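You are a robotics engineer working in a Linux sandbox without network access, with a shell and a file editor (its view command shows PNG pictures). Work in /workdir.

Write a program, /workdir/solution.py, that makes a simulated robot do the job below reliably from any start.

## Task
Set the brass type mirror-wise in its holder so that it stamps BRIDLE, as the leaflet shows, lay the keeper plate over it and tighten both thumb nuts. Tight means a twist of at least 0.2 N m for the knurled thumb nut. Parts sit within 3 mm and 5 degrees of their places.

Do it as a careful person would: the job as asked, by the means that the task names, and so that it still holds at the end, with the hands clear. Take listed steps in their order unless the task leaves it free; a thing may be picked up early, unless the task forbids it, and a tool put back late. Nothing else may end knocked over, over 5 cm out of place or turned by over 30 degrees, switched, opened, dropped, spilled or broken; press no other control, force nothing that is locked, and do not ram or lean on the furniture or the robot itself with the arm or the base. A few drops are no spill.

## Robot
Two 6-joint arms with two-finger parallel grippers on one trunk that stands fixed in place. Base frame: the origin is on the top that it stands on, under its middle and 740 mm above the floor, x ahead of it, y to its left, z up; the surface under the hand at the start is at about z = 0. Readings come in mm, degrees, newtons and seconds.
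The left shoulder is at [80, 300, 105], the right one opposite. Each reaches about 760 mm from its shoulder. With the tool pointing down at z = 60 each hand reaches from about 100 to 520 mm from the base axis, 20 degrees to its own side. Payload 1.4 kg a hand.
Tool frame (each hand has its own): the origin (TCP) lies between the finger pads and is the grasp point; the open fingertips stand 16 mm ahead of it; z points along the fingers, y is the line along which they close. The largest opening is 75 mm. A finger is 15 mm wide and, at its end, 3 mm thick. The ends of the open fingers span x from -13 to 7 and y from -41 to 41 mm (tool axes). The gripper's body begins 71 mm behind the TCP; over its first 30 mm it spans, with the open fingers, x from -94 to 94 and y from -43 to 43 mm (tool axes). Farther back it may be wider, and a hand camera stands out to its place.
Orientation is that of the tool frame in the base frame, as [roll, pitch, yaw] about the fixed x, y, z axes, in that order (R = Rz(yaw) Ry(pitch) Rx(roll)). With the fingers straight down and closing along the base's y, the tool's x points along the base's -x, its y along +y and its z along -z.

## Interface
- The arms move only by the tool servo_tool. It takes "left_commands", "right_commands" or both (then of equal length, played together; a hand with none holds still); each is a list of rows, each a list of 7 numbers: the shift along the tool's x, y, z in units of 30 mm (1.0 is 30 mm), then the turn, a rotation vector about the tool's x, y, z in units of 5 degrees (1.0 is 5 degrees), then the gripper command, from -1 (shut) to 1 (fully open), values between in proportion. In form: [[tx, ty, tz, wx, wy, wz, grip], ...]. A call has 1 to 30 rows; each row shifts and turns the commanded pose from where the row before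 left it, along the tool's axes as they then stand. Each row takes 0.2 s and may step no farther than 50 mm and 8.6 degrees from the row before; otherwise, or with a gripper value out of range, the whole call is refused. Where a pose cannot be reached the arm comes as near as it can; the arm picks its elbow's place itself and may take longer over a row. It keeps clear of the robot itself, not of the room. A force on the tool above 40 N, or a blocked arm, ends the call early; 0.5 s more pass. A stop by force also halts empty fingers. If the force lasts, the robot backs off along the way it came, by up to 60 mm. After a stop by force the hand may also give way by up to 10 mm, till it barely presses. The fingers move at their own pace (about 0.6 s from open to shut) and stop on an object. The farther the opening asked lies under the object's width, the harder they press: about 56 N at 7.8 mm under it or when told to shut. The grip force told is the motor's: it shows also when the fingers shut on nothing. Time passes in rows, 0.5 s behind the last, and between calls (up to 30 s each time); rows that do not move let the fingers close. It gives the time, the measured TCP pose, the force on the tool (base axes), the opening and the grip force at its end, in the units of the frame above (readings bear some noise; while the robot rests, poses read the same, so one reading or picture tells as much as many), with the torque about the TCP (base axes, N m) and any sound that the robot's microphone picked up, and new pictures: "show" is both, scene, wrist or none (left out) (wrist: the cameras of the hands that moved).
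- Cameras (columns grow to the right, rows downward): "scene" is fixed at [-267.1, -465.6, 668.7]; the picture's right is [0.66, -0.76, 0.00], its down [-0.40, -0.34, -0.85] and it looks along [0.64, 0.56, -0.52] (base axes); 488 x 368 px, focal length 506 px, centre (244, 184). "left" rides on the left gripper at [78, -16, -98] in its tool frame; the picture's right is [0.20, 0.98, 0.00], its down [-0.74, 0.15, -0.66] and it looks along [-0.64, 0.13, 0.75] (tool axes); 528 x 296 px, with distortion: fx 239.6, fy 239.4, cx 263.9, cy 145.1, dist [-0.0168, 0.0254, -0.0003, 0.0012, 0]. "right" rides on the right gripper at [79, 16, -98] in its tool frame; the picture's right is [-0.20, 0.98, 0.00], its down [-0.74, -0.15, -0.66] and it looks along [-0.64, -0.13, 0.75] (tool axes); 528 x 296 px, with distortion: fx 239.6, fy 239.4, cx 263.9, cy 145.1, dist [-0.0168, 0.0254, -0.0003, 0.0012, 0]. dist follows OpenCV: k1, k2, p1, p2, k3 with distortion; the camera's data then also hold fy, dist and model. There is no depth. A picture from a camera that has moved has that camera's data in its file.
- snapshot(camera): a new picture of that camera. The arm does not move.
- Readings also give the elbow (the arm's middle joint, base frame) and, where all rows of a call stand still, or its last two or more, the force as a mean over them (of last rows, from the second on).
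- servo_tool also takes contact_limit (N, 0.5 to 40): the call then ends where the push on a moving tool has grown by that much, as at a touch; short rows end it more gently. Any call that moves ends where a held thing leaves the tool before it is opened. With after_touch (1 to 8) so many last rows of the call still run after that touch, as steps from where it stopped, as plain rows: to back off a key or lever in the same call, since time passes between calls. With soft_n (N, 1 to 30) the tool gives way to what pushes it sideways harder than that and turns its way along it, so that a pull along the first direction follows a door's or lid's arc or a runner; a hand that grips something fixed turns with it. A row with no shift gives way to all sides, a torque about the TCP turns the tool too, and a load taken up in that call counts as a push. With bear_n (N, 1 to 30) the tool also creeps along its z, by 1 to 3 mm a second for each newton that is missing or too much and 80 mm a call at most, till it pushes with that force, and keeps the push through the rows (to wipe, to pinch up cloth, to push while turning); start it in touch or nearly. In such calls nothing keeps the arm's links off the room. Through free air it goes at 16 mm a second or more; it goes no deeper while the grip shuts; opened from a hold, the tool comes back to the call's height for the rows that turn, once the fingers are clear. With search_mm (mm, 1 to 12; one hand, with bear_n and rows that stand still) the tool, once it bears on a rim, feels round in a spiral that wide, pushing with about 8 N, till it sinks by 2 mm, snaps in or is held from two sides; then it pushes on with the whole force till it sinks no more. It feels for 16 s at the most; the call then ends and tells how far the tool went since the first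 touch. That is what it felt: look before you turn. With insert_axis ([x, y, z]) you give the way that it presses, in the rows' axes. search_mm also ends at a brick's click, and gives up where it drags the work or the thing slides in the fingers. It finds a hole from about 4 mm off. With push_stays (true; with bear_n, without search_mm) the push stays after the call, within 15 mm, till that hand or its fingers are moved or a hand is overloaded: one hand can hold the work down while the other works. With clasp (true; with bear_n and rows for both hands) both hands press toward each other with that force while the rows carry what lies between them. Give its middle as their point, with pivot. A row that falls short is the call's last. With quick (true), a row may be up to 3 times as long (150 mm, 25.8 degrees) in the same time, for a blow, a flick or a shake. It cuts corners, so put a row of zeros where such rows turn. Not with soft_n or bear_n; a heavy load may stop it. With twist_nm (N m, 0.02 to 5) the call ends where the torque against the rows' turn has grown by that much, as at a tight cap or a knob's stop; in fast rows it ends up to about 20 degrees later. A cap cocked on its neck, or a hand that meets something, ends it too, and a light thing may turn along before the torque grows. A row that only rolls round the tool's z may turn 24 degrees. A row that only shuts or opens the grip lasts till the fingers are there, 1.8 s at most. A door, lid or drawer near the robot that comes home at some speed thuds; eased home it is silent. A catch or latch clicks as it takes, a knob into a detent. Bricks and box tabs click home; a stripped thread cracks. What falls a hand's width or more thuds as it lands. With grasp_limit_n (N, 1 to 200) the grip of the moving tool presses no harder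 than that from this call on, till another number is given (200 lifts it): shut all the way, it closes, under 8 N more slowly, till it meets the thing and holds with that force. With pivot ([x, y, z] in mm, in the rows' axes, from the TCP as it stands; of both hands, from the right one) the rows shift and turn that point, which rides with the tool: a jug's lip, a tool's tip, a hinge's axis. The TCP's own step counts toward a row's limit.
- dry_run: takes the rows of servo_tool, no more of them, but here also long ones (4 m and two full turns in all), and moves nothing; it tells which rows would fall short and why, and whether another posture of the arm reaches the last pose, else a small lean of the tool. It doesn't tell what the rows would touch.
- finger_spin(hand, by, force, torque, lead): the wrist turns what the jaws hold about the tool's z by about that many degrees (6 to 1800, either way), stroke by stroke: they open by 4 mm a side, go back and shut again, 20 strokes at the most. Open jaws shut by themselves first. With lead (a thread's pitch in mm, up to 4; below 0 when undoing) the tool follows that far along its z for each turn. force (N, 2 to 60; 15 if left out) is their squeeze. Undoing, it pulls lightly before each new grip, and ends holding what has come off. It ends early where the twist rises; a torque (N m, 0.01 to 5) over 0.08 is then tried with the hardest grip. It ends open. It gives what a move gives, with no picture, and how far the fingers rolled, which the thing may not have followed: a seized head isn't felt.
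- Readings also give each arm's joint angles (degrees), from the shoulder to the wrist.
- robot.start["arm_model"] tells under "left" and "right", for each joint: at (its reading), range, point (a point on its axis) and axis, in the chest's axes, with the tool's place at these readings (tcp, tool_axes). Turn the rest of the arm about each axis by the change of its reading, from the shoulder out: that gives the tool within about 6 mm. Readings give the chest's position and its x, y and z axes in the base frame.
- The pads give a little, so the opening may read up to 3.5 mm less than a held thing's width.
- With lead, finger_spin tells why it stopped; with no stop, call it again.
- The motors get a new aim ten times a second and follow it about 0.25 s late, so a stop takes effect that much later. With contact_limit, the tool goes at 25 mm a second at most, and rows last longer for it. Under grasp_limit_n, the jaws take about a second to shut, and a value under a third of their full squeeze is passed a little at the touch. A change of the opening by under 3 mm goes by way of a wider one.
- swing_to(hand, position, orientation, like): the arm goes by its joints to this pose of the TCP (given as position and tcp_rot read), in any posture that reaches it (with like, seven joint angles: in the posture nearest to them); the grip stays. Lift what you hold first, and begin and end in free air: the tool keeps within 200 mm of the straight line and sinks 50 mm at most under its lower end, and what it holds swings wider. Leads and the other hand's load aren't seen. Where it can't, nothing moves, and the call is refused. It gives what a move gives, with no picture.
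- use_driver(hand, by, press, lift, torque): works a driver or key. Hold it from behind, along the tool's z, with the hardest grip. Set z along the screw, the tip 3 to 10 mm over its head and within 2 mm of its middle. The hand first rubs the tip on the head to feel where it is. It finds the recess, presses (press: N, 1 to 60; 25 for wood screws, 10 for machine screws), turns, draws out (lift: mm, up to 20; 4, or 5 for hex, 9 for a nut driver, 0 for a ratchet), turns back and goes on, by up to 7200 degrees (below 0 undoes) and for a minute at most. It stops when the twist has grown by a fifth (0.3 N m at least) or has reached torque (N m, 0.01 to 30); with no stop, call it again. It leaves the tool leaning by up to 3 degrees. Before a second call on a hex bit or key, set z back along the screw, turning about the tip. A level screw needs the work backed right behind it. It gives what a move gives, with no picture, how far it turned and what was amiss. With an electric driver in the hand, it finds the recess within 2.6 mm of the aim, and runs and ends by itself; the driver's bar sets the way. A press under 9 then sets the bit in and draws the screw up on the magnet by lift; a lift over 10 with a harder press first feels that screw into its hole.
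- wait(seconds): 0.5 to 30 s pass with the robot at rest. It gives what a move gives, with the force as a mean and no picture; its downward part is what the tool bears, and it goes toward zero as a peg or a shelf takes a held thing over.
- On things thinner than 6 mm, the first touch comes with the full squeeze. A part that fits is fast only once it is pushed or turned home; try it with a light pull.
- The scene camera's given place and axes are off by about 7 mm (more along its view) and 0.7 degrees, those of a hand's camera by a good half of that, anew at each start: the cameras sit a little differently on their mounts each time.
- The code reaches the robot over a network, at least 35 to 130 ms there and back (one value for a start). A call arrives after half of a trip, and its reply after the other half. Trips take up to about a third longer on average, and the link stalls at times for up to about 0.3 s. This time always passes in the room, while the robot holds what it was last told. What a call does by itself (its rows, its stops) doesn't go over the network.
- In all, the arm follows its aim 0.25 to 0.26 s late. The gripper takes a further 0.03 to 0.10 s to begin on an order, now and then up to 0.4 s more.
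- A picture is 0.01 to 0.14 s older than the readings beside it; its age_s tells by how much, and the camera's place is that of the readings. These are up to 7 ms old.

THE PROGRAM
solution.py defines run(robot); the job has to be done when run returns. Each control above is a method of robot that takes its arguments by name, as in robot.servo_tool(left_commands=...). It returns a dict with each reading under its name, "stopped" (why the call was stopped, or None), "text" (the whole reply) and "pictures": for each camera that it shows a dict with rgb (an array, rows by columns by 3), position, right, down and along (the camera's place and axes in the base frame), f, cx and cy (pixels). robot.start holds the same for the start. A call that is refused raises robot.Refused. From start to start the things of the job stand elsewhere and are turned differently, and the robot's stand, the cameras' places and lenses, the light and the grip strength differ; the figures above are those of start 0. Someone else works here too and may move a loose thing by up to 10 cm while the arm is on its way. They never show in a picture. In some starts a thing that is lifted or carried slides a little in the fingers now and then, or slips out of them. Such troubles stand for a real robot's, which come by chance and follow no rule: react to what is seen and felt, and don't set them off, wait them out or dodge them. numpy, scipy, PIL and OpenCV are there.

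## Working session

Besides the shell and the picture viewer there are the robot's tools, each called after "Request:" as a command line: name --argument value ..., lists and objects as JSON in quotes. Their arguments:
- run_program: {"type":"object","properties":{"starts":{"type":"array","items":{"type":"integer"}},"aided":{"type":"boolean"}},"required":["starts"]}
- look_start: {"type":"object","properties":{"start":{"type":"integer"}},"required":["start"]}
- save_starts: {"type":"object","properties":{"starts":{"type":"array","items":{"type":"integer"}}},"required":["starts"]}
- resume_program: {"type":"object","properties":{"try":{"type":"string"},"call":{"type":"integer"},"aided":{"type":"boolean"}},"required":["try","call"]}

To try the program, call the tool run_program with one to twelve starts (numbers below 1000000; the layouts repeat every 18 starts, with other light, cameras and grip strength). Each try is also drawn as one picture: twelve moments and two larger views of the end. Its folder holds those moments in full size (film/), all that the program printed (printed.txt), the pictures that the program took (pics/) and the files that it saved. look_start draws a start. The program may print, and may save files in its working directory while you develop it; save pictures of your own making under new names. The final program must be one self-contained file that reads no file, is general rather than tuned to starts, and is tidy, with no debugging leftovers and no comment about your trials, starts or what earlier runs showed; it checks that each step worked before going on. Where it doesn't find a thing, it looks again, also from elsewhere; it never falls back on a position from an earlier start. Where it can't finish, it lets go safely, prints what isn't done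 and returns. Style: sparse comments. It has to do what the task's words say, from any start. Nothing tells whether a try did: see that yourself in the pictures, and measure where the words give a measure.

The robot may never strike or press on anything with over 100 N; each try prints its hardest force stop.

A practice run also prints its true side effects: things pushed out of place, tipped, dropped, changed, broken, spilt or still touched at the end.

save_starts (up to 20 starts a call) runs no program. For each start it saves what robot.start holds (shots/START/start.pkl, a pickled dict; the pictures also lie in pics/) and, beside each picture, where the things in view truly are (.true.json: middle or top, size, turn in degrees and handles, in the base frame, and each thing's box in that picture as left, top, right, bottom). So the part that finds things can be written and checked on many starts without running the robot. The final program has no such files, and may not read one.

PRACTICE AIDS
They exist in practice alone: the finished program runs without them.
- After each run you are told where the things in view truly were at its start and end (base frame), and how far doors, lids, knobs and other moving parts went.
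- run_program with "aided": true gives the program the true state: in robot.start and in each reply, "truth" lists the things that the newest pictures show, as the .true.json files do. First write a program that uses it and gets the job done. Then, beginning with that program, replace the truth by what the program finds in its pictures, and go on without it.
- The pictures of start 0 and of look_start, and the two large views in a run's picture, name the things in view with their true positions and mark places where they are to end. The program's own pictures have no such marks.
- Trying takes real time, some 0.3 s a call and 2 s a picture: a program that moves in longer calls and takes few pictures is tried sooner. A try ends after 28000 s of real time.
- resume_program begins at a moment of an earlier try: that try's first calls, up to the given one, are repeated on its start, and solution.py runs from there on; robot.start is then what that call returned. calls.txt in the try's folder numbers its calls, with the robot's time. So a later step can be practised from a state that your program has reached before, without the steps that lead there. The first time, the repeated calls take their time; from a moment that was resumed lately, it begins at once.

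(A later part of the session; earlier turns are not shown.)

Request:
run_program --starts '[0,1,2,4,5,7,9,13,3,12,16,11]' --aided true

```text
start 0: the program ran to its end; ended at 133 s after 76 calls; force stops 0; side effects: none; picture: runs/017_start0/film.png
truly, at the start (base frame, mm): brass letter b block middle [238.0, 26.0, 26.0], turned 53.0 degrees; brass letter r block middle [501.0, 318.0, 26.0], turned -38.0 degrees; brass letter i block middle [412.0, -124.0, 26.0], turned 80.0 degrees; brass letter d block middle [439.0, 458.0, 26.0], turned -64.0 degrees; brass letter l block middle [352.0, 51.0, 26.0], turned 85.0 degrees; brass letter e block middle [355.0, 187.0, 26.0], turned 27.0 degrees; slotted keeper plate middle [285.0, 185.0, 23.0], turned -90.0 degrees; knurled thumb nut middle [478.0, 207.0, 15.0], turned -5.0 degrees; knurled thumb nut middle [438.0, -254.0, 15.0], turned 26.0 degrees; brass letter t block middle [410.0, 370.0, 26.0], turned -97.0 degrees; steel type holder middle [415.0, 135.0, 28.0], turned -90.0 degrees; brass type work board middle [450.0, 135.0, 10.0], turned -90.0 degrees; brass letter h block middle [270.0, -170.0, 26.0], turned -84.0 degrees; brass letter p block middle [270.0, 440.0, 26.0], turned -95.0 degrees; brass type leaflet middle [629.0, 135.0, 142.0], turned -90.0 degrees
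truly, at the end (base frame, mm): brass letter b block middle [415.0, 84.0, 36.0], turned -90.0 degrees; brass letter r block middle [415.0, 107.0, 36.0], turned -88.0 degrees; brass letter i block middle [412.0, -124.0, 26.0], turned 80.0 degrees; brass letter d block middle [439.0, 458.0, 26.0], turned -64.0 degrees; brass letter l block middle [352.0, 51.0, 26.0], turned 85.0 degrees; brass letter e block middle [355.0, 187.0, 26.0], turned 27.0 degrees; slotted keeper plate middle [285.0, 185.0, 23.0], turned -90.0 degrees; knurled thumb nut middle [478.0, 207.0, 15.0], turned -5.0 degrees; knurled thumb nut middle [438.0, -254.0, 15.0], turned 26.0 degrees; brass letter p block middle [270.0, 440.0, 26.0], turned -95.0 degrees; brass letter t block middle [410.0, 370.0, 26.0], turned -97.0 degrees; steel type holder middle [415.0, 135.0, 28.0], turned -90.0 degrees; brass type work board middle [450.0, 135.0, 10.0], turned -90.0 degrees; brass type leaflet middle [629.0, 135.0, 142.0], turned -90.0 degrees
eckpoint 59 seat_block ('R',)
     true [('B', [415.0, 84.0, 36.0], -90.0, 0), ('R', [415.0, 107.0, 36.0], -88.0, 0), ('L', [352.0, 51.0, 26.0], 85.0, 0), ('E', [355.0, 187.0, 26.0], 27.0, 0), ('nut', [478.0, 207.0, 15.0], -5.0, 0), ('holder', [415.0, 135.0, 28.0], -90.0, 0)]
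==== [59] seat_block ('I',) t=164
  [61] pic 18 l 0.2s nut 1.8,-2.8,-0.2,0 | I 0.0,-2.1,-0.1,2
[61] choose_grasp 
Setback: no hand can reach the place of the I block.
  [63] pic 19 l 0.4s holder -0.2,-0.8,-0.4,0 | leaflet@533,136,-90 | E -0.6,-1.0,-0.1,0 | L 0.4,-1.2,-0.3,-0 | nut -0.5,-0.2,-0.4,0 | B 0.6,-0.5,0.1,1 | R -0.0,-0.1,0.0,-0 | I 1.5,-1.8,-0.1,1
[63] choose_grasp 
Setback: no hand can reach the place of the I block.
  [65] pic 20 l 0.3s holder -0.2,-0.7,-0.5,0 | leaflet@533,135,-90 | E -0.6,-1.0,-0.1,0 | L 0.4,-1.2,-0.3,-0 | nut -0.6,-0.2,-0.4,0 | B 0.6,-0.6,-0.1,1 | R 0.0,-0.1,-0.1,-0 | I 1.5,-1.4,-0.1,1
[65] choose_grasp 
Setback: no hand can reach the place of the I block.
  [67] pic 21 l 0.3s holder -0.1,-0.6,-0.5,0 | leaflet@533,135,-90 | E -0.5,-0.9,-0.0,-0 | L 0.4,-1.2,-0.3,-0 | nut -0.6,-0.2,-0.4,0 | B 0.7,-0.6,-0.1,1 | T -1.5,-0.2,-0.2,-0 | R 0.1,-0.1,-0.0,0
[67] choose_grasp 
Setback: no hand can reach the place of the I block.
  [69] pic 22 l 0.2s holder -0.0,-0.6,-0.5,0 | leaflet@533,135,-90 | E -0.5,-0.9,-0.0,0 | plate -0.7,-1.4,-0.5,0 | B 0.7,-0.6,-0.1,1 | T -1.5,-0.1,-0.1,-0 | R 0.1,-0.0,-0.1,0
[69] choose_grasp 
Setback: no hand can reach the place of the I block.
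  [71] pic 23 l 0.3s holder -0.0,-0.6,-0.6,0 | leaflet@532,135,-90 | E -0.5,-0.9,-0.0,0 | L 0.5,-1.1,-0.3,-0 | nut -0.6,-0.1,-0.4,0 | B 0.7,-0.6,-0.1,1 | R 0.1,-0.0,-0.1,0 | I 1.5,-1.4,-0.2,1
[71] choose_grasp 
Setback: no hand can reach the place of the I block.
  [73] pic 24 l 0.1s holder -0.0,-0.6,-0.6,0 | leaflet@532,135,-90 | E -0.5,-0.9,-0.0,0 | L 0.5,-1.1,-0.3,-0 | nut -0.6,-0.1,-0.4,0 | B 0.7,-0.6,-0.2,1 | R 0.1,-0.0,-0.1,0
[73] choose_grasp 
Setback: no hand can reach the place of the I block.
  [75] pic 25 l 0.2s holder 0.0,-0.5,-0.6,0 | leaflet@532,135,-90 | E -0.5,-0.8,-0.0,0 | L 0.5,-1.1,-0.3,-0 | nut -0.5,-0.1,-0.4,0 | B 0.7,-0.6,-0.2,1 | T -1.6,-0.2,-0.2,-0 | R 0.1,0.0,-0.1,0
[75] choose_grasp 
Setback: no hand can reach the place of the I block.
Gave up, as no hand can reach the place of the I block. Not done: setting the I, setting the D, setting the L, setting the E, laying the keeper plate, tightening the right nut, tightening the left nut.
calls 76 real 202s of which robot 183s

start 1: the program ran to its end; ended at 1079 s after 565 calls; force stops 0; side effects: none; picture: runs/017_start1/film.png
truly, at the start (base frame, mm): brass letter b block middle [438.0, -191.0, 26.0], turned -152.0 degrees; brass letter i block middle [469.0, -106.0, 26.0], turned 14.0 degrees; brass letter d block middle [208.0, 394.0, 26.0], turned -121.0 degrees; brass letter l block middle [342.0, -144.0, 26.0], turned -163.0 degrees; brass letter e block middle [494.0, 256.0, 26.0], turned 88.0 degrees; slotted keeper plate middle [285.0, 185.0, 23.0], turned -90.0 degrees; knurled thumb nut middle [481.0, 148.0, 15.0], turned -114.0 degrees; knurled thumb nut middle [310.0, 26.0, 15.0], turned -30.0 degrees; brass letter t block middle [410.0,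 370.0, 26.0], turned -97.0 degrees; steel type holder middle [415.0, 135.0, 28.0], turned -90.0 degrees; brass type work board middle [450.0, 135.0, 10.0], turned -90.0 degrees; brass letter p block middle [270.0, 440.0, 26.0], turned -95.0 degrees; brass type leaflet middle [629.0, 135.0, 142.0], turned -90.0 degrees; coiled belt strap middle [697.0, 276.0, 446.0], turned -113.0 degrees
truly, at the end (base frame, mm): brass letter b block middle [415.0, 84.0, 36.0], turned -90.0 degrees; brass letter r block middle [415.0, 104.0, 36.0], turned -90.0 degrees; brass letter i block middle [416.0, 124.0, 36.0], turned 90.0 degrees; brass letter d block middle [416.0, 144.0, 36.0], turned -90.0 degrees; brass letter l block middle [415.0, 164.0, 36.0], turned -90.0 degrees; brass letter e block middle [416.0, 186.0, 36.0], turned -90.0 degrees; slotted keeper plate middle [416.0, 134.0, 33.0], turned -90.0 degrees; knurled thumb nut middle [415.0, 235.0, 43.0], turned 132.0 degrees; knurled thumb nut middle [415.0, 35.0, 43.0], turned -10.0 degrees; brass letter p block middle [270.0, 440.0, 26.0], turned -95.0 degrees; brass letter t block middle [410.0, 370.0, 26.0], turned -97.0 degrees; brass letter h block middle [270.0, -170.0, 26.0], turned -84.0 degrees; steel type holder middle [415.0, 135.0, 28.0], turned -90.0 degrees; brass type work board middle [450.0, 135.0, 10.0], turned -90.0 degrees; brass type leaflet middle [629.0, 135.0, 142.0], turned -90.0 degrees
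] press ->  F [-0.3 -0.6 -0.1] M [0.03 0.23 0.05] {'twist_nm': 0.2}
   stroke -160..-392 -> (np.int64(-392), False) M 0.05 open 26.1 err [ 0.14 -0.42  0.73 -0.04  0.3  -0.26]
    [547] press ->  F [-2.2  1.5 -0.7] M [-0.02 -0.05 -0.01] 
  [548] pic 106 l 0.2s holder 1.9,4.8,-0.2,-1 | plate 2.1,4.3,-0.5,-1 | rests@287,192,-90 | E 2.8,4.8,0.1,-1 | nut 3.0,4.8,-0.2,0
    [550] press ->  F [-1.3  0.9  0. ] M [-0.09 -0.46  0.  ] {'twist_nm': 0.2}
   stroke -160..-392 -> (np.int64(-392), False) M 0.0 open 25.3 err [-0.05 -0.74 -0.32 -0.31 -0.24 -0.51]
    [552] press ->  F [2.2 0.4 0.9] M [ 0.03  0.02 -0.02] 
  [553] pic 107 l 0.2s holder 1.9,4.7,-0.2,-1 | plate 1.2,4.2,-0.5,-1 | rests@287,192,-90 | E 1.9,4.7,0.1,-1 | nut 3.1,4.7,0.3,0
   [555] stopped: stopped in row 13 (left hand): the torque grew by the amount asked; the commanded pose is now the measured one
   [555] extra: {'stopped in row 13 (left hand)': 'the torque grew by the amount asked; the commanded pose is now the measured one'}
    [555] press ->  F [ 1.2 -0.4  1.3] M [-0.1  -0.12 -0.04] {'twist_nm': 0.2}
    [556] press ->  F [-0.4  1.  -0.6] M [-0.05  0.03  0.11] {'rest': 1}
    [557] press ->  F [-2.1 -0.1  0. ] M [0.22 0.09 0.18] {'rest': 1}
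    [558] press ->  F [-0.8 -0.2  0.1] M [0.12 0.07 0.19] {'rest': 1}
    [559] press ->  F [ 1.2 -0.3  0. ] M [-0.15 -0.02  0.26] {'rest': 1}
    [560] press ->  F [-0.5 -0.9 -0.1] M [0.22 0.02 0.4 ] {'rest': 1}
    [561] press ->  F [-0.4  0.1  0.3] M [-0.05  0.03  0.41] {'rest': 1}
   stroke -160..-392 -> (np.float64(-267.663175735762), True) M 0.41 open 26.4 err [ 0.21 -0.28  0.17  0.21  0.03 -4.2 ]
    [563] move [ 0.    0.   21.88  0.    0.    0.  ] -> [ 0.33  0.51  4.88 -0.12 -0.39  0.6 ] F [ 0.6  0.5 -0.9] 
  [564] pic 108 l 0.2s holder 1.6,5.1,-0.1,-1 | plate 0.8,4.6,-0.4,-1 | T 4.2,6.4,0.1,-1 | E 1.5,5.0,0.1,-1 | L 1.6,5.1,0.2,-0 | D 1.2,5.1,0.1,-1 | nut 2.6,5.1,-0.3,0 | I 1.0,5.0,0.1,-0
== checkpoint 564 fasten (-100.0,)
     true [('B', [415.0, 84.0, 36.0], -90.0, 0), ('R', [415.0, 104.0, 36.0], -90.0, 0), ('I', [416.0, 124.0, 36.0], 90.0, 0), ('D', [416.0, 144.0, 36.0], -90.0, 0), ('L', [415.0, 164.0, 36.0], -90.0, 0), ('E', [416.0, 186.0, 36.0], -90.0, 0), ('plate', [416.0, 134.0, 33.0], -90.0, 0), ('nut', [415.0, 235.0, 43.0], 132.0, 0), ('nut', [415.0, 35.0, 43.0], -10.0, 0), ('holder', [415.0, 135.0, 28.0], -90.0, 0)]
The type is set to stamp BRIDLE, the keeper plate is on and both nuts are tight.
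calls 565 real 1674s of which robot 1628s

start 2: the program ran to its end; ended at 1038 s after 570 calls; force stops 0; side effects: none; picture: runs/017_start2/film.png
truly, at the start (base frame, mm): brass letter b block middle [428.0, -115.0, 26.0], turned 82.0 degrees; brass letter r block middle [316.0, 341.0, 26.0], turned 145.0 degrees; brass letter i block middle [445.0, -179.0, 26.0], turned -45.0 degrees; brass letter d block middle [504.0, 454.0, 26.0], turned -58.0 degrees; brass letter l block middle [277.0, 49.0, 26.0], turned -31.0 degrees; brass letter e block middle [544.0, 30.0, 26.0], turned -6.0 degrees; slotted keeper plate middle [335.0, 135.0, 23.0], turned -90.0 degrees; knurled thumb nut middle [547.0, 305.0, 15.0], turned 160.0 degrees; knurled thumb nut middle [483.0, -306.0, 15.0], turned -112.0 degrees; brass letter t block middle [460.0, 320.0, 26.0], turned -97.0 degrees; brass letter h block middle [320.0, -220.0, 26.0], turned -84.0 degrees; brass letter p block middle [320.0, 390.0, 26.0], turned -95.0 degrees; steel type holder middle [465.0, 85.0, 28.0], turned -90.0 degrees; brass type work board middle [500.0, 85.0, 10.0], turned -90.0 degrees; brass type leaflet middle [679.0, 85.0, 142.0], turned -90.0 degrees
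truly, at the end (base frame, mm): brass letter b block middle [465.0, 34.0, 36.0], turned -90.0 degrees; brass letter r block middle [465.0, 54.0, 36.0], turned -90.0 degrees; brass letter i block middle [465.0, 74.0, 36.0], turned 90.0 degrees; brass letter d block middle [465.0, 94.0, 36.0], turned -90.0 degrees; brass letter l block middle [465.0, 114.0, 36.0], turned -90.0 degrees; brass letter e block middle [465.0, 134.0, 36.0], turned -90.0 degrees; slotted keeper plate middle [464.0, 85.0, 33.0], turned -90.0 degrees; knurled thumb nut middle [465.0, 185.0, 43.0], turned 75.0 degrees; knurled thumb nut middle [465.0, -15.0, 43.0], turned -77.0 degrees; brass letter p block middle [320.0, 390.0, 26.0], turned -95.0 degrees; brass letter h block middle [320.0, -220.0, 26.0], turned -84.0 degrees; brass letter t block middle [460.0, 320.0, 26.0], turned -97.0 degrees; steel type holder middle [465.0, 85.0, 28.0], turned -90.0 degrees; brass type work board middle [500.0, 85.0, 10.0], turned -90.0 degrees
.22  0.07  0.03] {'twist_nm': 0.2}
   stroke -168..-400 -> (np.int64(-400), False) M 0.03 open 25.0 err [-0.26  0.44 -0.33 -0.05 -0.03 -0.37]
    [553] press ->  F [ 3.5 -0.8  0.4] M [ 0.02  0.04 -0.02] 
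  [554] pic 108 l 0.3s holder -1.8,3.7,-0.7,0 | leaflet@581,90,-90 | plate -1.4,3.5,-0.8,0 | rests@333,138,-89 | T -3.1,4.2,0.1,0 | E -1.5,3.7,-0.4,0 | nut -2.2,3.3,-0.7,0
    [556] press ->  F [ 0.5 -1.4  0.3] M [-0.11 -0.23  0.03] {'twist_nm': 0.2}
   stroke -168..-400 -> (np.int64(-400), False) M 0.03 open 26.4 err [-0.61 -0.05  0.61 -0.22 -0.16 -0.99]
    [558] press ->  F [4.  0.2 1. ] M [0.02 0.03 0.02] 
  [559] pic 109 l 0.2s holder -1.9,3.5,-0.8,0 | leaflet@581,90,-90 | plate -1.6,3.3,-0.9,0 | rests@333,138,-89 | T -3.1,4.2,0.1,0 | E -1.6,3.5,-0.5,0 | nut -2.2,3.2,-0.3,0
   [561] stopped: stopped in row 13 (left hand): the torque grew by the amount asked; the commanded pose is now the measured one
   [561] extra: {'stopped in row 13 (left hand)': 'the torque grew by the amount asked; the commanded pose is now the measured one'}
    [561] press ->  F [ 0.9 -0.7  1.5] M [-0.15 -0.02 -0.01] {'twist_nm': 0.2}
    [562] press ->  F [-1.8  1.  -1. ] M [-0.13 -0.01  0.14] {'rest': 1}
    [563] press ->  F [ 0.9 -0.9  1. ] M [0.35 0.01 0.17] {'rest': 1}
    [564] press ->  F [-2.8  0.7  0.6] M [-0.24 -0.09  0.28] {'rest': 1}
    [565] press ->  F [-0.9  0.4  0.9] M [ 0.09 -0.08  0.31] {'rest': 1}
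    [566] press ->  F [-0.9  0.2 -0.3] M [-0.13  0.    0.44] {'rest': 1}
   stroke -168..-400 -> (np.float64(-274.32284833648464), True) M 0.44 open 25.6 err [-0.54  0.33  0.76  0.03 -0.15 -4.25]
    [568] move [ 0.    0.   24.53  0.    0.    0.  ] -> [1.4  3.02 0.03 0.01 0.19 0.4 ] F [-2.8  0.6 -0.3] 
  [569] pic 110 l 0.4s holder -1.8,3.5,-0.7,0 | plate -1.6,3.3,-0.8,0 | L -1.6,3.2,-0.5,1 | R -1.5,3.0,-0.4,0 | T -3.1,4.2,0.1,0 | E -1.6,3.5,-0.4,0 | I -1.6,3.2,-0.5,1 | D -1.8,3.3,-0.4,-0 | nut -2.3,3.2,-1.1,0
== checkpoint 569 fasten (-100.0,)
     true [('B', [465.0, 34.0, 36.0], -90.0, 0), ('R', [465.0, 54.0, 36.0], -90.0, 0), ('I', [465.0, 74.0, 36.0], 90.0, 0), ('D', [465.0, 94.0, 36.0], -90.0, 0), ('L', [465.0, 114.0, 36.0], -90.0, 0), ('E', [465.0, 134.0, 36.0], -90.0, 0), ('plate', [464.0, 85.0, 33.0], -90.0, 0), ('nut', [465.0, 185.0, 43.0], 75.0, 0), ('nut', [465.0, -15.0, 43.0], -77.0, 0), ('holder', [465.0, 85.0, 28.0], -90.0, 0)]
The type is set to stamp BRIDLE, the keeper plate is on and both nuts are tight.
calls 570 real 1648s of which robot 1598s

start 4: the program ran to its end; ended at 346 s after 206 calls; force stops 0; side effects: none; picture: runs/017_start4/film.png
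truly, at the start (base frame, mm): brass letter b block middle [432.0, -147.0, 26.0], turned 103.0 degrees; brass letter r block middle [483.0, 177.0, 26.0], turned 128.0 degrees; brass letter i block middle [174.0, 18.0, 26.0], turned -149.0 degrees; brass letter d block middle [369.0, 444.0, 26.0], turned 14.0 degrees; brass letter l block middle [197.0, 118.0, 26.0], turned -139.0 degrees; brass letter e block middle [211.0, 416.0, 26.0], turned 5.0 degrees; slotted keeper plate middle [285.0, 185.0, 23.0], turned -90.0 degrees; knurled thumb nut middle [451.0, 517.0, 15.0], turned 28.0 degrees; knurled thumb nut middle [470.0, -89.0, 15.0], turned 57.0 degrees; brass letter p block middle [270.0, 440.0, 26.0], turned -95.0 degrees; brass letter h block middle [270.0, -170.0, 26.0], turned -84.0 degrees; brass letter t block middle [410.0, 370.0, 26.0], turned -97.0 degrees; steel type holder middle [415.0, 135.0, 28.0], turned -90.0 degrees; brass type work board middle [450.0, 135.0, 10.0], turned -90.0 degrees
truly, at the end (base frame, mm): brass letter b block middle [415.0, 84.0, 36.0], turned -90.0 degrees; brass letter r block middle [415.0, 104.0, 36.0], turned -90.0 degrees; brass letter i block middle [415.0, 124.0, 36.0], turned -90.0 degrees; brass letter d block middle [401.0, 315.0, 19.0], turned 179.0 degrees; brass letter e block middle [211.0, 416.0, 26.0], turned 5.0 degrees; slotted keeper plate middle [285.0, 185.0, 23.0], turned -90.0 degrees; knurled thumb nut middle [451.0, 517.0, 15.0], turned 28.0 degrees; knurled thumb nut middle [470.0, -89.0, 15.0], turned 57.0 degrees; brass letter p block middle [270.0, 440.0, 26.0], turned -95.0 degrees; brass letter t block middle [410.0, 370.0, 26.0], turned -97.0 degrees; brass letter h block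 middle [270.0, -170.0, 26.0], turned -84.0 degrees; steel type holder middle [415.0, 135.0, 28.0], turned -90.0 degrees; brass type work board middle [450.0, 135.0, 10.0], turned -90.0 degrees; brass type leaflet middle [629.0, 135.0, 142.0], turned -90.0 degrees
0.9,-3.0,-0.9,-0 | leaflet@533,132,-90 | plate 0.8,-2.5,-0.6,-0 | T 1.4,-2.5,-0.2,-0 | block 1.0,-3.1,-0.2,-101
  [181] pic 39 l 0.2s plate 0.8,-2.5,-0.6,-0 | T 1.5,-2.5,-0.2,-0 | E 1.2,-1.8,-0.0,-0 | P 1.5,-1.9,-0.1,-0 | nut 2.0,-2.2,-0.3,0 | block 1.2,-2.8,-0.7,-91
  [184] pic 40 r 0.1s 
  [186] pic 41 r 0.1s H -0.3,-3.2,-0.1,-0
  [189] pic 42 l 0.1s P 1.6,-2.0,-0.0,-0
   [190] extra: {'left hand out of reach, approached as far as the arm can': "row 4 (row 4: the arm would meet the robot's body; short by 8.0 mm and 5.0 degrees)"}
   [191] extra: {'left hand out of reach, approached as far as the arm can': "row 1 (row 1: the arm would meet the robot's body; short by 11.0 mm and 7.0 degrees)"}
   [192] extra: {'left hand out of reach, approached as far as the arm can': "row 1 (row 1: the arm would meet the robot's body; short by 12.0 mm and 7.0 degrees)"}
  [193] pic 43 l 0.3s plate 0.8,-2.5,-0.6,-0 | E 1.2,-1.8,-0.0,0 | P 1.5,-2.0,-0.1,-0
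  [195] pic 44 l 0.1s plate 0.8,-2.5,-0.6,-0 | T 1.5,-2.5,-0.2,-0 | block 1.3,-2.8,-0.7,-85
[195] stand_up 
Setback: no hand can take the block that lies on its side.
  [197] pic 45 l 0.4s holder 0.9,-3.0,-1.0,-0 | leaflet@533,132,-90 | B 1.0,-2.9,-0.5,0 | I 1.0,-2.5,-0.3,-0 | R 1.1,-2.9,-0.4,1 | block 1.2,-2.8,-0.6,-91
[197] stand_up 
Setback: no hand can take the block that lies on its side.
  [199] pic 46 l 0.3s holder 0.9,-3.0,-1.0,-0 | leaflet@533,132,-90 | B 1.0,-3.0,-0.5,0 | I 1.0,-2.5,-0.3,-0 | R 1.1,-3.0,-0.4,1 | block 1.3,-2.8,-0.6,-95
[199] stand_up 
Setback: no hand can take the block that lies on its side.
  [201] pic 47 l 0.3s holder 1.0,-3.0,-1.0,-0 | leaflet@533,132,-90 | B 1.1,-3.0,-0.5,0 | I 1.0,-2.5,-0.3,-0 | R 1.1,-3.0,-0.4,1
[201] stand_up 
Setback: no hand can take the block that lies on its side.
  [203] pic 48 l 0.3s holder 1.0,-2.9,-1.0,-0 | leaflet@533,132,-90 | B 1.1,-3.0,-0.5,0 | I 1.0,-2.5,-0.3,-0 | R 1.1,-3.0,-0.4,1 | block 1.2,-2.9,-0.6,-97
[203] stand_up 
Setback: no hand can take the block that lies on its side.
  [205] pic 49 l 0.3s holder 1.0,-2.9,-1.0,-0 | leaflet@533,132,-90 | nut 0.5,-3.5,-0.4,0 | B 1.1,-3.0,-0.5,0 | I 1.1,-2.5,-0.3,-0 | R 1.1,-3.1,-0.4,1 | block 1.2,-2.9,-0.6,-96
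[205] stand_up 
Setback: no hand can take the block that lies on its side.
Gave up, as no hand can take the block that lies on its side. Not done: setting the D, setting the L, setting the E, laying the keeper plate, tightening the right nut, tightening the left nut.
calls 206 real 487s of which robot 455s

start 5: the program ran to its end; ended at 601 s after 332 calls; force stops 0; side effects: none; picture: runs/017_start5/film.png
truly, at the start (base frame, mm): brass letter r block middle [236.0, 286.0, 26.0], turned 111.0 degrees; brass letter i block middle [543.0, -122.0, 26.0], turned -143.0 degrees; brass letter d block middle [550.0, 258.0, 26.0], turned 58.0 degrees; brass letter l block middle [464.0, -310.0, 26.0], turned 50.0 degrees; brass letter e block middle [271.0, 88.0, 26.0], turned 141.0 degrees; slotted keeper plate middle [335.0, 135.0, 23.0], turned -90.0 degrees; knurled thumb nut middle [438.0, 252.0, 15.0], turned 159.0 degrees; knurled thumb nut middle [398.0, 61.0, 15.0], turned -14.0 degrees; brass letter t block middle [460.0, 320.0, 26.0], turned -97.0 degrees; brass letter p block middle [320.0, 390.0, 26.0], turned -95.0 degrees; steel type holder middle [465.0, 85.0, 28.0], turned -90.0 degrees; brass type work board middle [500.0, 85.0, 10.0], turned -90.0 degrees; brass type leaflet middle [679.0, 85.0, 142.0], turned -90.0 degrees
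truly, at the end (base frame, mm): brass letter b block middle [465.0, 34.0, 36.0], turned -90.0 degrees; brass letter r block middle [465.0, 54.0, 36.0], turned -90.0 degrees; brass letter i block middle [465.0, 74.0, 36.0], turned -90.0 degrees; brass letter d block middle [465.0, 94.0, 36.0], turned -90.0 degrees; brass letter l block middle [465.0, 114.0, 36.0], turned -90.0 degrees; brass letter e block middle [465.0, 136.0, 36.0], turned -90.0 degrees; slotted keeper plate middle [344.0, 129.0, 24.0], turned -53.0 degrees; knurled thumb nut middle [438.0, 252.0, 15.0], turned 159.0 degrees; brass letter p block middle [320.0, 390.0, 26.0], turned -95.0 degrees; brass letter t block middle [460.0, 320.0, 26.0], turned -97.0 degrees; steel type holder middle [465.0, 85.0, 28.0], turned -90.0 degrees; brass type work board middle [500.0, 85.0, 10.0], turned -90.0 degrees
the hand.
  [311] pic 73 l 0.5s holder -5.8,2.3,-0.7,-0 | leaflet@576,87,-90 | E -5.8,2.6,-0.0,-0 | R -5.6,2.1,-0.5,0 | D -6.0,2.8,-0.2,1 | B -5.9,2.0,-0.4,0 | I -5.6,2.2,-0.4,0 | L -5.3,2.7,-0.1,0 hints t333,119
  [313] pic 74 l 0.4s holder -5.8,2.2,-0.7,-0 | rests@329,138,-90 | B -5.9,2.0,-0.5,0
  [315] pic 75 l 0.5s holder -5.8,2.4,-0.7,-0 | leaflet@576,87,-90 | nut -5.8,3.2,-0.4,0 | rests@329,138,-90 | E -5.8,2.7,-0.1,-0 | L -3.7,2.0,-0.1,-0
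  [317] pic 76 l 0.4s holder -5.8,2.3,-0.8,-0 | rests@329,138,-90
  [319] pic 77 l 0.7s holder -5.8,2.4,-0.8,-0 | leaflet@576,87,-90 | rests@329,138,-90 | E -5.8,2.9,-0.1,-0 | R -5.6,2.2,-0.5,0 | D -6.0,2.9,-0.1,1 | B -5.9,2.1,-0.5,0 | I -5.6,2.3,-0.5,0 | L -5.4,2.2,0.0,1 | plate -11.0,4.9,-20.5,-1
[319] choose_grasp 
Setback: no hand can take the plate.
  [321] pic 78 l 0.5s holder -5.7,2.5,-0.8,-0 | leaflet@576,87,-90 | E -5.7,2.9,-0.2,-0 | R -5.5,2.3,-0.6,0 | D -6.0,2.9,-0.2,1 | B -5.8,2.2,-0.5,0 | I -5.5,2.4,-0.5,0 | L -5.6,2.4,-0.1,0 | nut!
[321] choose_grasp 
Setback: no hand can take the plate.
  [323] pic 79 l 0.3s holder -5.7,2.5,-0.7,-0 | leaflet@576,87,-90 | E -5.7,2.9,-0.2,-0 | R -5.5,2.3,-0.5,0 | D -6.0,2.9,-0.2,1 | B -5.8,2.2,-0.5,0 | I -5.5,2.4,-0.5,0 | L -5.7,2.5,-0.1,1 | nut!
[323] choose_grasp 
Setback: no hand can take the plate.
  [325] pic 80 l 0.5s holder -5.7,2.5,-0.7,-0 | leaflet@576,87,-90 | E -5.7,2.9,-0.2,-0 | R -5.5,2.3,-0.5,0 | D -5.9,2.9,-0.2,1 | B -5.7,2.3,-0.5,0 | I -5.5,2.4,-0.5,0 | L -5.6,2.5,-0.1,0
[325] choose_grasp 
Setback: no hand can take the plate.
  [327] pic 81 l 0.5s holder -5.7,2.6,-0.7,-0 | leaflet@576,87,-90 | E -5.7,2.9,-0.2,-0 | R -5.5,2.4,-0.5,0 | D -6.0,2.9,-0.1,1 | T -5.4,3.2,-0.1,-0 | B -5.8,2.3,-0.4,0 | I -5.5,2.4,-0.5,0 | L -5.6,2.5,-0.1,0
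[327] choose_grasp 
Setback: no hand can take the plate.
  [329] pic 82 l 0.4s holder -5.7,2.6,-0.7,-0 | leaflet@576,87,-90 | nut -5.8,3.2,-0.4,0 | E -5.7,2.9,-0.2,-0 | R -5.6,2.4,-0.5,0 | D -6.0,2.9,-0.1,1 | B -5.8,2.4,-0.4,0 | I -5.6,2.5,-0.5,0 | L -5.7,2.6,-0.1,0
[329] choose_grasp 
Setback: no hand can take the plate.
  [331] pic 83 l 0.2s holder -5.7,2.7,-0.7,-0 | leaflet@576,88,-90 | E -5.7,2.9,-0.2,-0 | R -5.5,2.5,-0.5,0 | D -6.0,2.9,-0.1,1 | B -5.8,2.4,-0.4,0 | I -5.5,2.5,-0.4,0 | L -5.6,2.6,-0.1,0
[331] choose_grasp 
Setback: no hand can take the plate.
Gave up, as no hand can take the plate. Not done: laying the keeper plate, tightening the right nut, tightening the left nut.
calls 332 real 780s of which robot 737s

start 7: the program ran to its end; ended at 804 s after 411 calls; force stops 0; side effects: none; picture: runs/017_start7/film.png
truly, at the start (base frame, mm): brass letter b block middle [402.0, 176.0, 26.0], turned -101.0 degrees; brass letter i block middle [532.0, -10.0, 26.0], turned -70.0 degrees; brass letter d block middle [400.0, 93.0, 26.0], turned 118.0 degrees; brass letter l block middle [422.0, -153.0, 26.0], turned 176.0 degrees; brass letter e block middle [461.0, 252.0, 26.0], turned -115.0 degrees; slotted keeper plate middle [335.0, 135.0, 23.0], turned -90.0 degrees; knurled thumb nut middle [390.0, 222.0, 15.0], turned 85.0 degrees; knurled thumb nut middle [478.0, -112.0, 15.0], turned 56.0 degrees; brass letter t block middle [460.0, 320.0, 26.0], turned -97.0 degrees; brass letter h block middle [320.0, -220.0, 26.0], turned -84.0 degrees; brass letter p block middle [320.0, 390.0, 26.0], turned -95.0 degrees; steel type holder middle [465.0, 85.0, 28.0], turned -90.0 degrees; brass type work board middle [500.0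, 85.0, 10.0], turned -90.0 degrees; brass type leaflet middle [679.0, 85.0, 142.0], turned -90.0 degrees
truly, at the end (base frame, mm): brass letter b block middle [465.0, 34.0, 36.0], turned -90.0 degrees; brass letter r block middle [465.0, 54.0, 36.0], turned -90.0 degrees; brass letter i block middle [465.0, 74.0, 36.0], turned -90.0 degrees; brass letter d block middle [465.0, 94.0, 36.0], turned -90.0 degrees; brass letter l block middle [465.0, 114.0, 36.0], turned -90.0 degrees; brass letter e block middle [465.0, 136.0, 36.0], turned -90.0 degrees; slotted keeper plate middle [464.0, 84.0, 33.0], turned 90.0 degrees; knurled thumb nut middle [465.0, 185.0, 43.0], turned -30.0 degrees; knurled thumb nut middle [465.0, -15.0, 43.0], turned 59.0 degrees; brass letter p block middle [320.0, 390.0, 26.0], turned -95.0 degrees; brass letter h block middle [320.0, -220.0, 26.0], turned -84.0 degrees; brass letter t block middle [460.0, 320.0, 26.0], turned -97.0 degrees; steel type holder middle [465.0, 85.0, 28.0], turned -90.0 degrees; brass type work board middle [500.0, 85.0, 10.0], turned -90.0 degrees
troke -176..-400 -> (np.int64(-400), False) M 0.0 open 26.0 err [-0.83 -1.04 -0.95  0.15  0.38 -0.89]
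    [392] press ->  F [-1.1  0.3  0.1] M [-0.01  0.02 -0.03] 
  [393] pic 83 l 0.2s leaflet@581,89,-89 | nut -2.8,4.1,-0.4,0 | plate -1.1,3.1,0.0,1 | rests@332,137,-89 | T -4.5,5.2,-0.0,1 | E -1.7,3.7,-0.1,1
    [395] press ->  F [ 0.7 -0.8  0.4] M [0.05 0.43 0.  ] {'twist_nm': 0.2}
   stroke -176..-400 -> (np.int64(-400), False) M 0.0 open 26.2 err [-0.09  0.34  0.81 -0.07 -0.07 -0.51]
    [397] press ->  F [-1.9  0.9 -0.6] M [-0.01 -0.01 -0.02] 
  [398] pic 84 l 0.2s leaflet@581,89,-89 | nut -2.8,4.0,0.1,0 | plate -1.1,3.1,-0.0,1 | rests@332,137,-89 | T -4.5,5.2,-0.1,1 | E -1.8,3.7,-0.1,1
   [400] stopped: stopped in row 22 (left hand): the torque grew by the amount asked; the commanded pose is now the measured one
   [400] extra: {'stopped in row 22 (left hand)': 'the torque grew by the amount asked; the commanded pose is now the measured one'}
    [400] press ->  F [-2.8  1.7 -0.1] M [ 0.04 -0.23 -0.05] {'twist_nm': 0.2}
    [401] press ->  F [-0.1  0.7  0. ] M [-0.11  0.12  0.13] {'rest': 1}
    [402] press ->  F [-1.1  0.5  0.2] M [-0.1   0.3   0.22] {'rest': 1}
    [403] press ->  F [ 2.4 -0.7  1.3] M [-0.07  0.35  0.26] {'rest': 1}
    [404] press ->  F [1.8 0.6 0.5] M [-0.09  0.16  0.3 ] {'rest': 1}
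    [405] press ->  F [ 2.  -0.4  2. ] M [-0.12  0.21  0.32] {'rest': 1}
    [406] press ->  F [-0.8  0.4 -0.6] M [-0.04 -0.11  0.36] {'rest': 1}
    [407] press ->  F [-0.3 -0.7  1.1] M [-0.11  0.01  0.44] {'rest': 1}
   stroke -176..-400 -> (np.float64(-361.36182848200167), True) M 0.44 open 26.1 err [ 0.15 -1.19  0.    0.4   0.2  -4.77]
    [409] move [ 0.    0.   22.79  0.    0.    0.  ] -> [ 1.84  0.78  2.78 -0.19 -0.3   0.19] F [ 0.3 -0.2 -0.5] 
  [410] pic 85 l 0.3s holder -1.5,3.5,-0.5,1 | nut -2.8,4.0,-0.8,0 | nut 0.1,2.3,-1.3,0 | plate -1.2,3.0,0.2,1 | rests@332,137,-89 | E -1.8,3.6,0.1,1
== checkpoint 410 fasten (-100.0,)
     true [('B', [465.0, 34.0, 36.0], -90.0, 0), ('R', [465.0, 54.0, 36.0], -90.0, 0), ('I', [465.0, 74.0, 36.0], -90.0, 0), ('D', [465.0, 94.0, 36.0], -90.0, 0), ('L', [465.0, 114.0, 36.0], -90.0, 0), ('E', [465.0, 136.0, 36.0], -90.0, 0), ('plate', [464.0, 84.0, 33.0], 90.0, 0), ('nut', [465.0, 185.0, 43.0], -30.0, 0), ('nut', [465.0, -15.0, 43.0], 59.0, 0), ('holder', [465.0, 85.0, 28.0], -90.0, 0)]
The type is set to stamp BRIDLE, the keeper plate is on and both nuts are tight.
calls 411 real 1294s of which robot 1249s

start 9: the program ran to its end; ended at 118 s after 58 calls; force stops 0; side effects: none; picture: runs/017_start9/film.png
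truly, at the start (base frame, mm): brass letter b block middle [356.0, -178.0, 26.0], turned -23.0 degrees; brass letter r block middle [334.0, 399.0, 26.0], turned -169.0 degrees; brass letter i block middle [232.0, 44.0, 26.0], turned 168.0 degrees; brass letter d block middle [218.0, 344.0, 26.0], turned 113.0 degrees; brass letter l block middle [416.0, -246.0, 26.0], turned -136.0 degrees; brass letter e block middle [355.0, 562.0, 10.0], turned 170.0 degrees; slotted keeper plate middle [285.0, 185.0, 23.0], turned -90.0 degrees; knurled thumb nut middle [301.0, 488.0, 15.0], turned -30.0 degrees; knurled thumb nut middle [440.0, -56.0, 15.0], turned 23.0 degrees; brass letter t block middle [410.0, 370.0, 26.0], turned -97.0 degrees; steel type holder middle [415.0, 135.0, 28.0], turned -90.0 degrees; brass type work board middle [450.0, 135.0, 10.0], turned -90.0 degrees; brass letter h block middle [270.0, -170.0, 26.0], turned -84.0 degrees; brass letter p block middle [270.0, 440.0, 26.0], turned -95.0 degrees; brass type leaflet middle [629.0, 135.0, 142.0], turned -90.0 degrees
truly, at the end (base frame, mm): brass letter b block middle [415.0, 87.0, 36.0], turned -88.0 degrees; brass letter r block middle [334.0, 399.0, 26.0], turned -169.0 degrees; brass letter d block middle [218.0, 344.0, 26.0], turned 113.0 degrees; brass letter l block middle [416.0, -246.0, 26.0], turned -136.0 degrees; brass letter e block middle [355.0, 562.0, 10.0], turned 170.0 degrees; slotted keeper plate middle [285.0, 185.0, 23.0], turned -90.0 degrees; knurled thumb nut middle [301.0, 488.0, 15.0], turned -30.0 degrees; knurled thumb nut middle [440.0, -56.0, 15.0], turned 23.0 degrees; brass letter p block middle [270.0, 440.0, 26.0], turned -95.0 degrees; brass letter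 t block middle [410.0, 370.0, 26.0], turned -97.0 degrees; brass letter h block middle [270.0, -170.0, 26.0], turned -84.0 degrees; steel type holder middle [415.0, 135.0, 28.0], turned -90.0 degrees; brass type work board middle [450.0, 135.0, 10.0], turned -90.0 degrees; brass type leaflet middle [629.0, 135.0, 142.0], turned -90.0 degrees
 move [ 1.02 -1.2  -7.09 -0.35 -0.01  0.11] -> [ 0.75 -1.19 -2.3  -0.28 -0.01 -0.03] F [ 0.6 -0.7 -2.3] 
    [37] press -> B [48.65  1.46  9.5 ] rot [ 1.07  0.54 -0.01] F [-2.1 -1.9 -1.1] M [ 0.   -0.05 -0.05] 
    [38] press -> B [50.95  1.89 10.54] rot [1.1  2.83 0.53] F [ 0.3  3.3 -1.1] M [0.04 0.   0.  ] 
    [41] move [ 0.    0.   32.89  0.    0.    0.  ] -> [-0.19  3.55  1.72  0.7  -0.32  0.11] F [ 0.3  0.7 -0.2] 
  [42] pic 14 r 0.5s holder 3.1,0.5,-0.6,-0 | leaflet@536,135,-90 | nut 1.2,0.0,-0.5,0 | plate! | B 2.6,0.1,-0.2,-2 hints b358,558 n442,-54
== checkpoint 42 seat_block ('B',)
     true [('B', [415.0, 87.0, 36.0], -88.0, 0), ('holder', [415.0, 135.0, 28.0], -90.0, 0)]
==== [42] seat_block ('R',) t=139
[42] choose_grasp 
Setback: no hand can reach the place of the R block.
  [44] pic 15 r 0.5s holder 3.1,0.5,-0.6,-1 | leaflet@536,135,-90 | nut 1.2,-0.1,-0.5,0 | plate! | B 2.7,0.3,-0.2,-2 hints b358,558
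[44] choose_grasp 
Setback: no hand can reach the place of the R block.
  [46] pic 16 r 0.5s holder 3.1,0.6,-0.7,-1 | leaflet@536,135,-90 | nut 1.2,-0.1,-0.5,0 | plate! | B 2.7,0.4,-0.1,-2 hints b358,558
[46] choose_grasp 
Setback: no hand can reach the place of the R block.
  [49] pic 17 l 0.4s holder 3.0,0.5,-0.7,-1 | leaflet@536,134,-90 | plate! | B 2.6,0.4,-0.2,-2 hints b358,558
[49] choose_grasp 
Setback: no hand can reach the place of the R block.
  [51] pic 18 l 0.4s holder 3.1,0.6,-0.8,-1 | leaflet@536,134,-90 | nut 1.2,-0.2,-0.5,0 | plate! | B 2.6,0.4,-0.2,-2 hints b358,558
[51] choose_grasp 
Setback: no hand can reach the place of the R block.
  [53] pic 19 l 0.7s holder 3.0,0.8,-0.7,-1 | leaflet@535,135,-90 | nut 1.2,-0.1,-0.5,0 | plate! | T 4.8,1.4,-0.3,-0 | B 2.6,0.7,-0.3,-1 hints b358,558
[53] choose_grasp 
Setback: no hand can reach the place of the R block.
  [55] pic 20 l 0.7s holder 3.0,0.7,-0.8,-1 | leaflet@535,134,-90 | nut 1.1,-0.1,-0.5,0 | plate! | B 2.5,0.6,-0.3,-1 hints b358,558
[55] choose_grasp 
Setback: no hand can reach the place of the R block.
  [57] pic 21 l 0.5s holder 3.0,0.8,-0.8,-1 | leaflet@535,134,-90 | nut 1.1,-0.1,-0.5,0 | plate! | T 5.0,1.3,-0.3,-1 | B 2.5,0.7,-0.3,-1 hints b358,558
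[57] choose_grasp 
Setback: no hand can reach the place of the R block.
Gave up, as no hand can reach the place of the R block. Not done: setting the R, setting the I, setting the D, setting the L, setting the E, laying the keeper plate, tightening the right nut, tightening the left nut.
calls 58 real 178s of which robot 154s

start 13: the program ran to its end; ended at 739 s after 385 calls; force stops 0; side effects: none; picture: runs/017_start13/film.png
truly, at the start (base frame, mm): brass letter b block middle [254.0, -139.0, 26.0], turned 109.0 degrees; brass letter r block middle [359.0, 461.0, 26.0], turned -55.0 degrees; brass letter i block middle [522.0, -170.0, 26.0], turned -124.0 degrees; brass letter d block middle [499.0, 468.0, 26.0], turned 22.0 degrees; brass letter l block middle [510.0, -230.0, 26.0], turned 86.0 degrees; brass letter e block middle [518.0, 258.0, 26.0], turned -82.0 degrees; slotted keeper plate middle [335.0, 135.0, 23.0], turned -90.0 degrees; knurled thumb nut middle [276.0, 309.0, 15.0], turned 15.0 degrees; knurled thumb nut middle [284.0, 25.0, 15.0], turned -97.0 degrees; brass letter t block middle [460.0, 320.0, 26.0], turned -97.0 degrees; brass letter h block middle [320.0, -220.0, 26.0], turned -84.0 degrees; brass letter p block middle [320.0, 390.0, 26.0], turned -95.0 degrees; steel type holder middle [465.0, 85.0, 28.0], turned -90.0 degrees; brass type work board middle [500.0, 85.0, 10.0], turned -90.0 degrees; brass type leaflet middle [679.0, 85.0, 142.0], turned -90.0 degrees
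truly, at the end (base frame, mm): brass letter b block middle [465.0, 34.0, 36.0], turned -90.0 degrees; brass letter r block middle [465.0, 54.0, 36.0], turned -90.0 degrees; brass letter i block middle [465.0, 74.0, 36.0], turned -90.0 degrees; brass letter d block middle [466.0, 94.0, 36.0], turned -90.0 degrees; brass letter l block middle [465.0, 115.0, 36.0], turned -90.0 degrees; brass letter e block middle [478.0, 159.0, 46.0], turned -89.0 degrees; slotted keeper plate middle [335.0, 135.0, 23.0], turned -90.0 degrees; knurled thumb nut middle [276.0, 309.0, 15.0], turned 15.0 degrees; knurled thumb nut middle [284.0, 25.0, 15.0], turned -97.0 degrees; brass letter p block middle [320.0, 390.0, 26.0], turned -95.0 degrees; brass letter h block middle [320.0, -220.0, 26.0], turned -84.0 degrees; brass letter t block middle [460.0, 320.0, 26.0], turned -97.0 degrees; steel type holder middle [465.0, 85.0, 28.0], turned -90.0 degrees; brass type work board middle [500.0, 85.0, 10.0], turned -90.0 degrees
-0.2,-0 | block 20.5,-3.8,-22.4,173
  [346] pic 106 l 0.1s 
  [349] pic 107 r 0.1s 
  [352] pic 108 l 0.1s leaflet@584,86,-90
  [354] pic 109 l 0.1s P 3.4,3.1,0.1,-0
  [357] pic 110 r 0.1s H 0.0,1.8,-0.1,-0
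  [359] pic 111 r 0.1s holder 2.3,1.4,-0.4,-0 | leaflet@584,86,-90 | nut 1.1,2.4,-0.3,0
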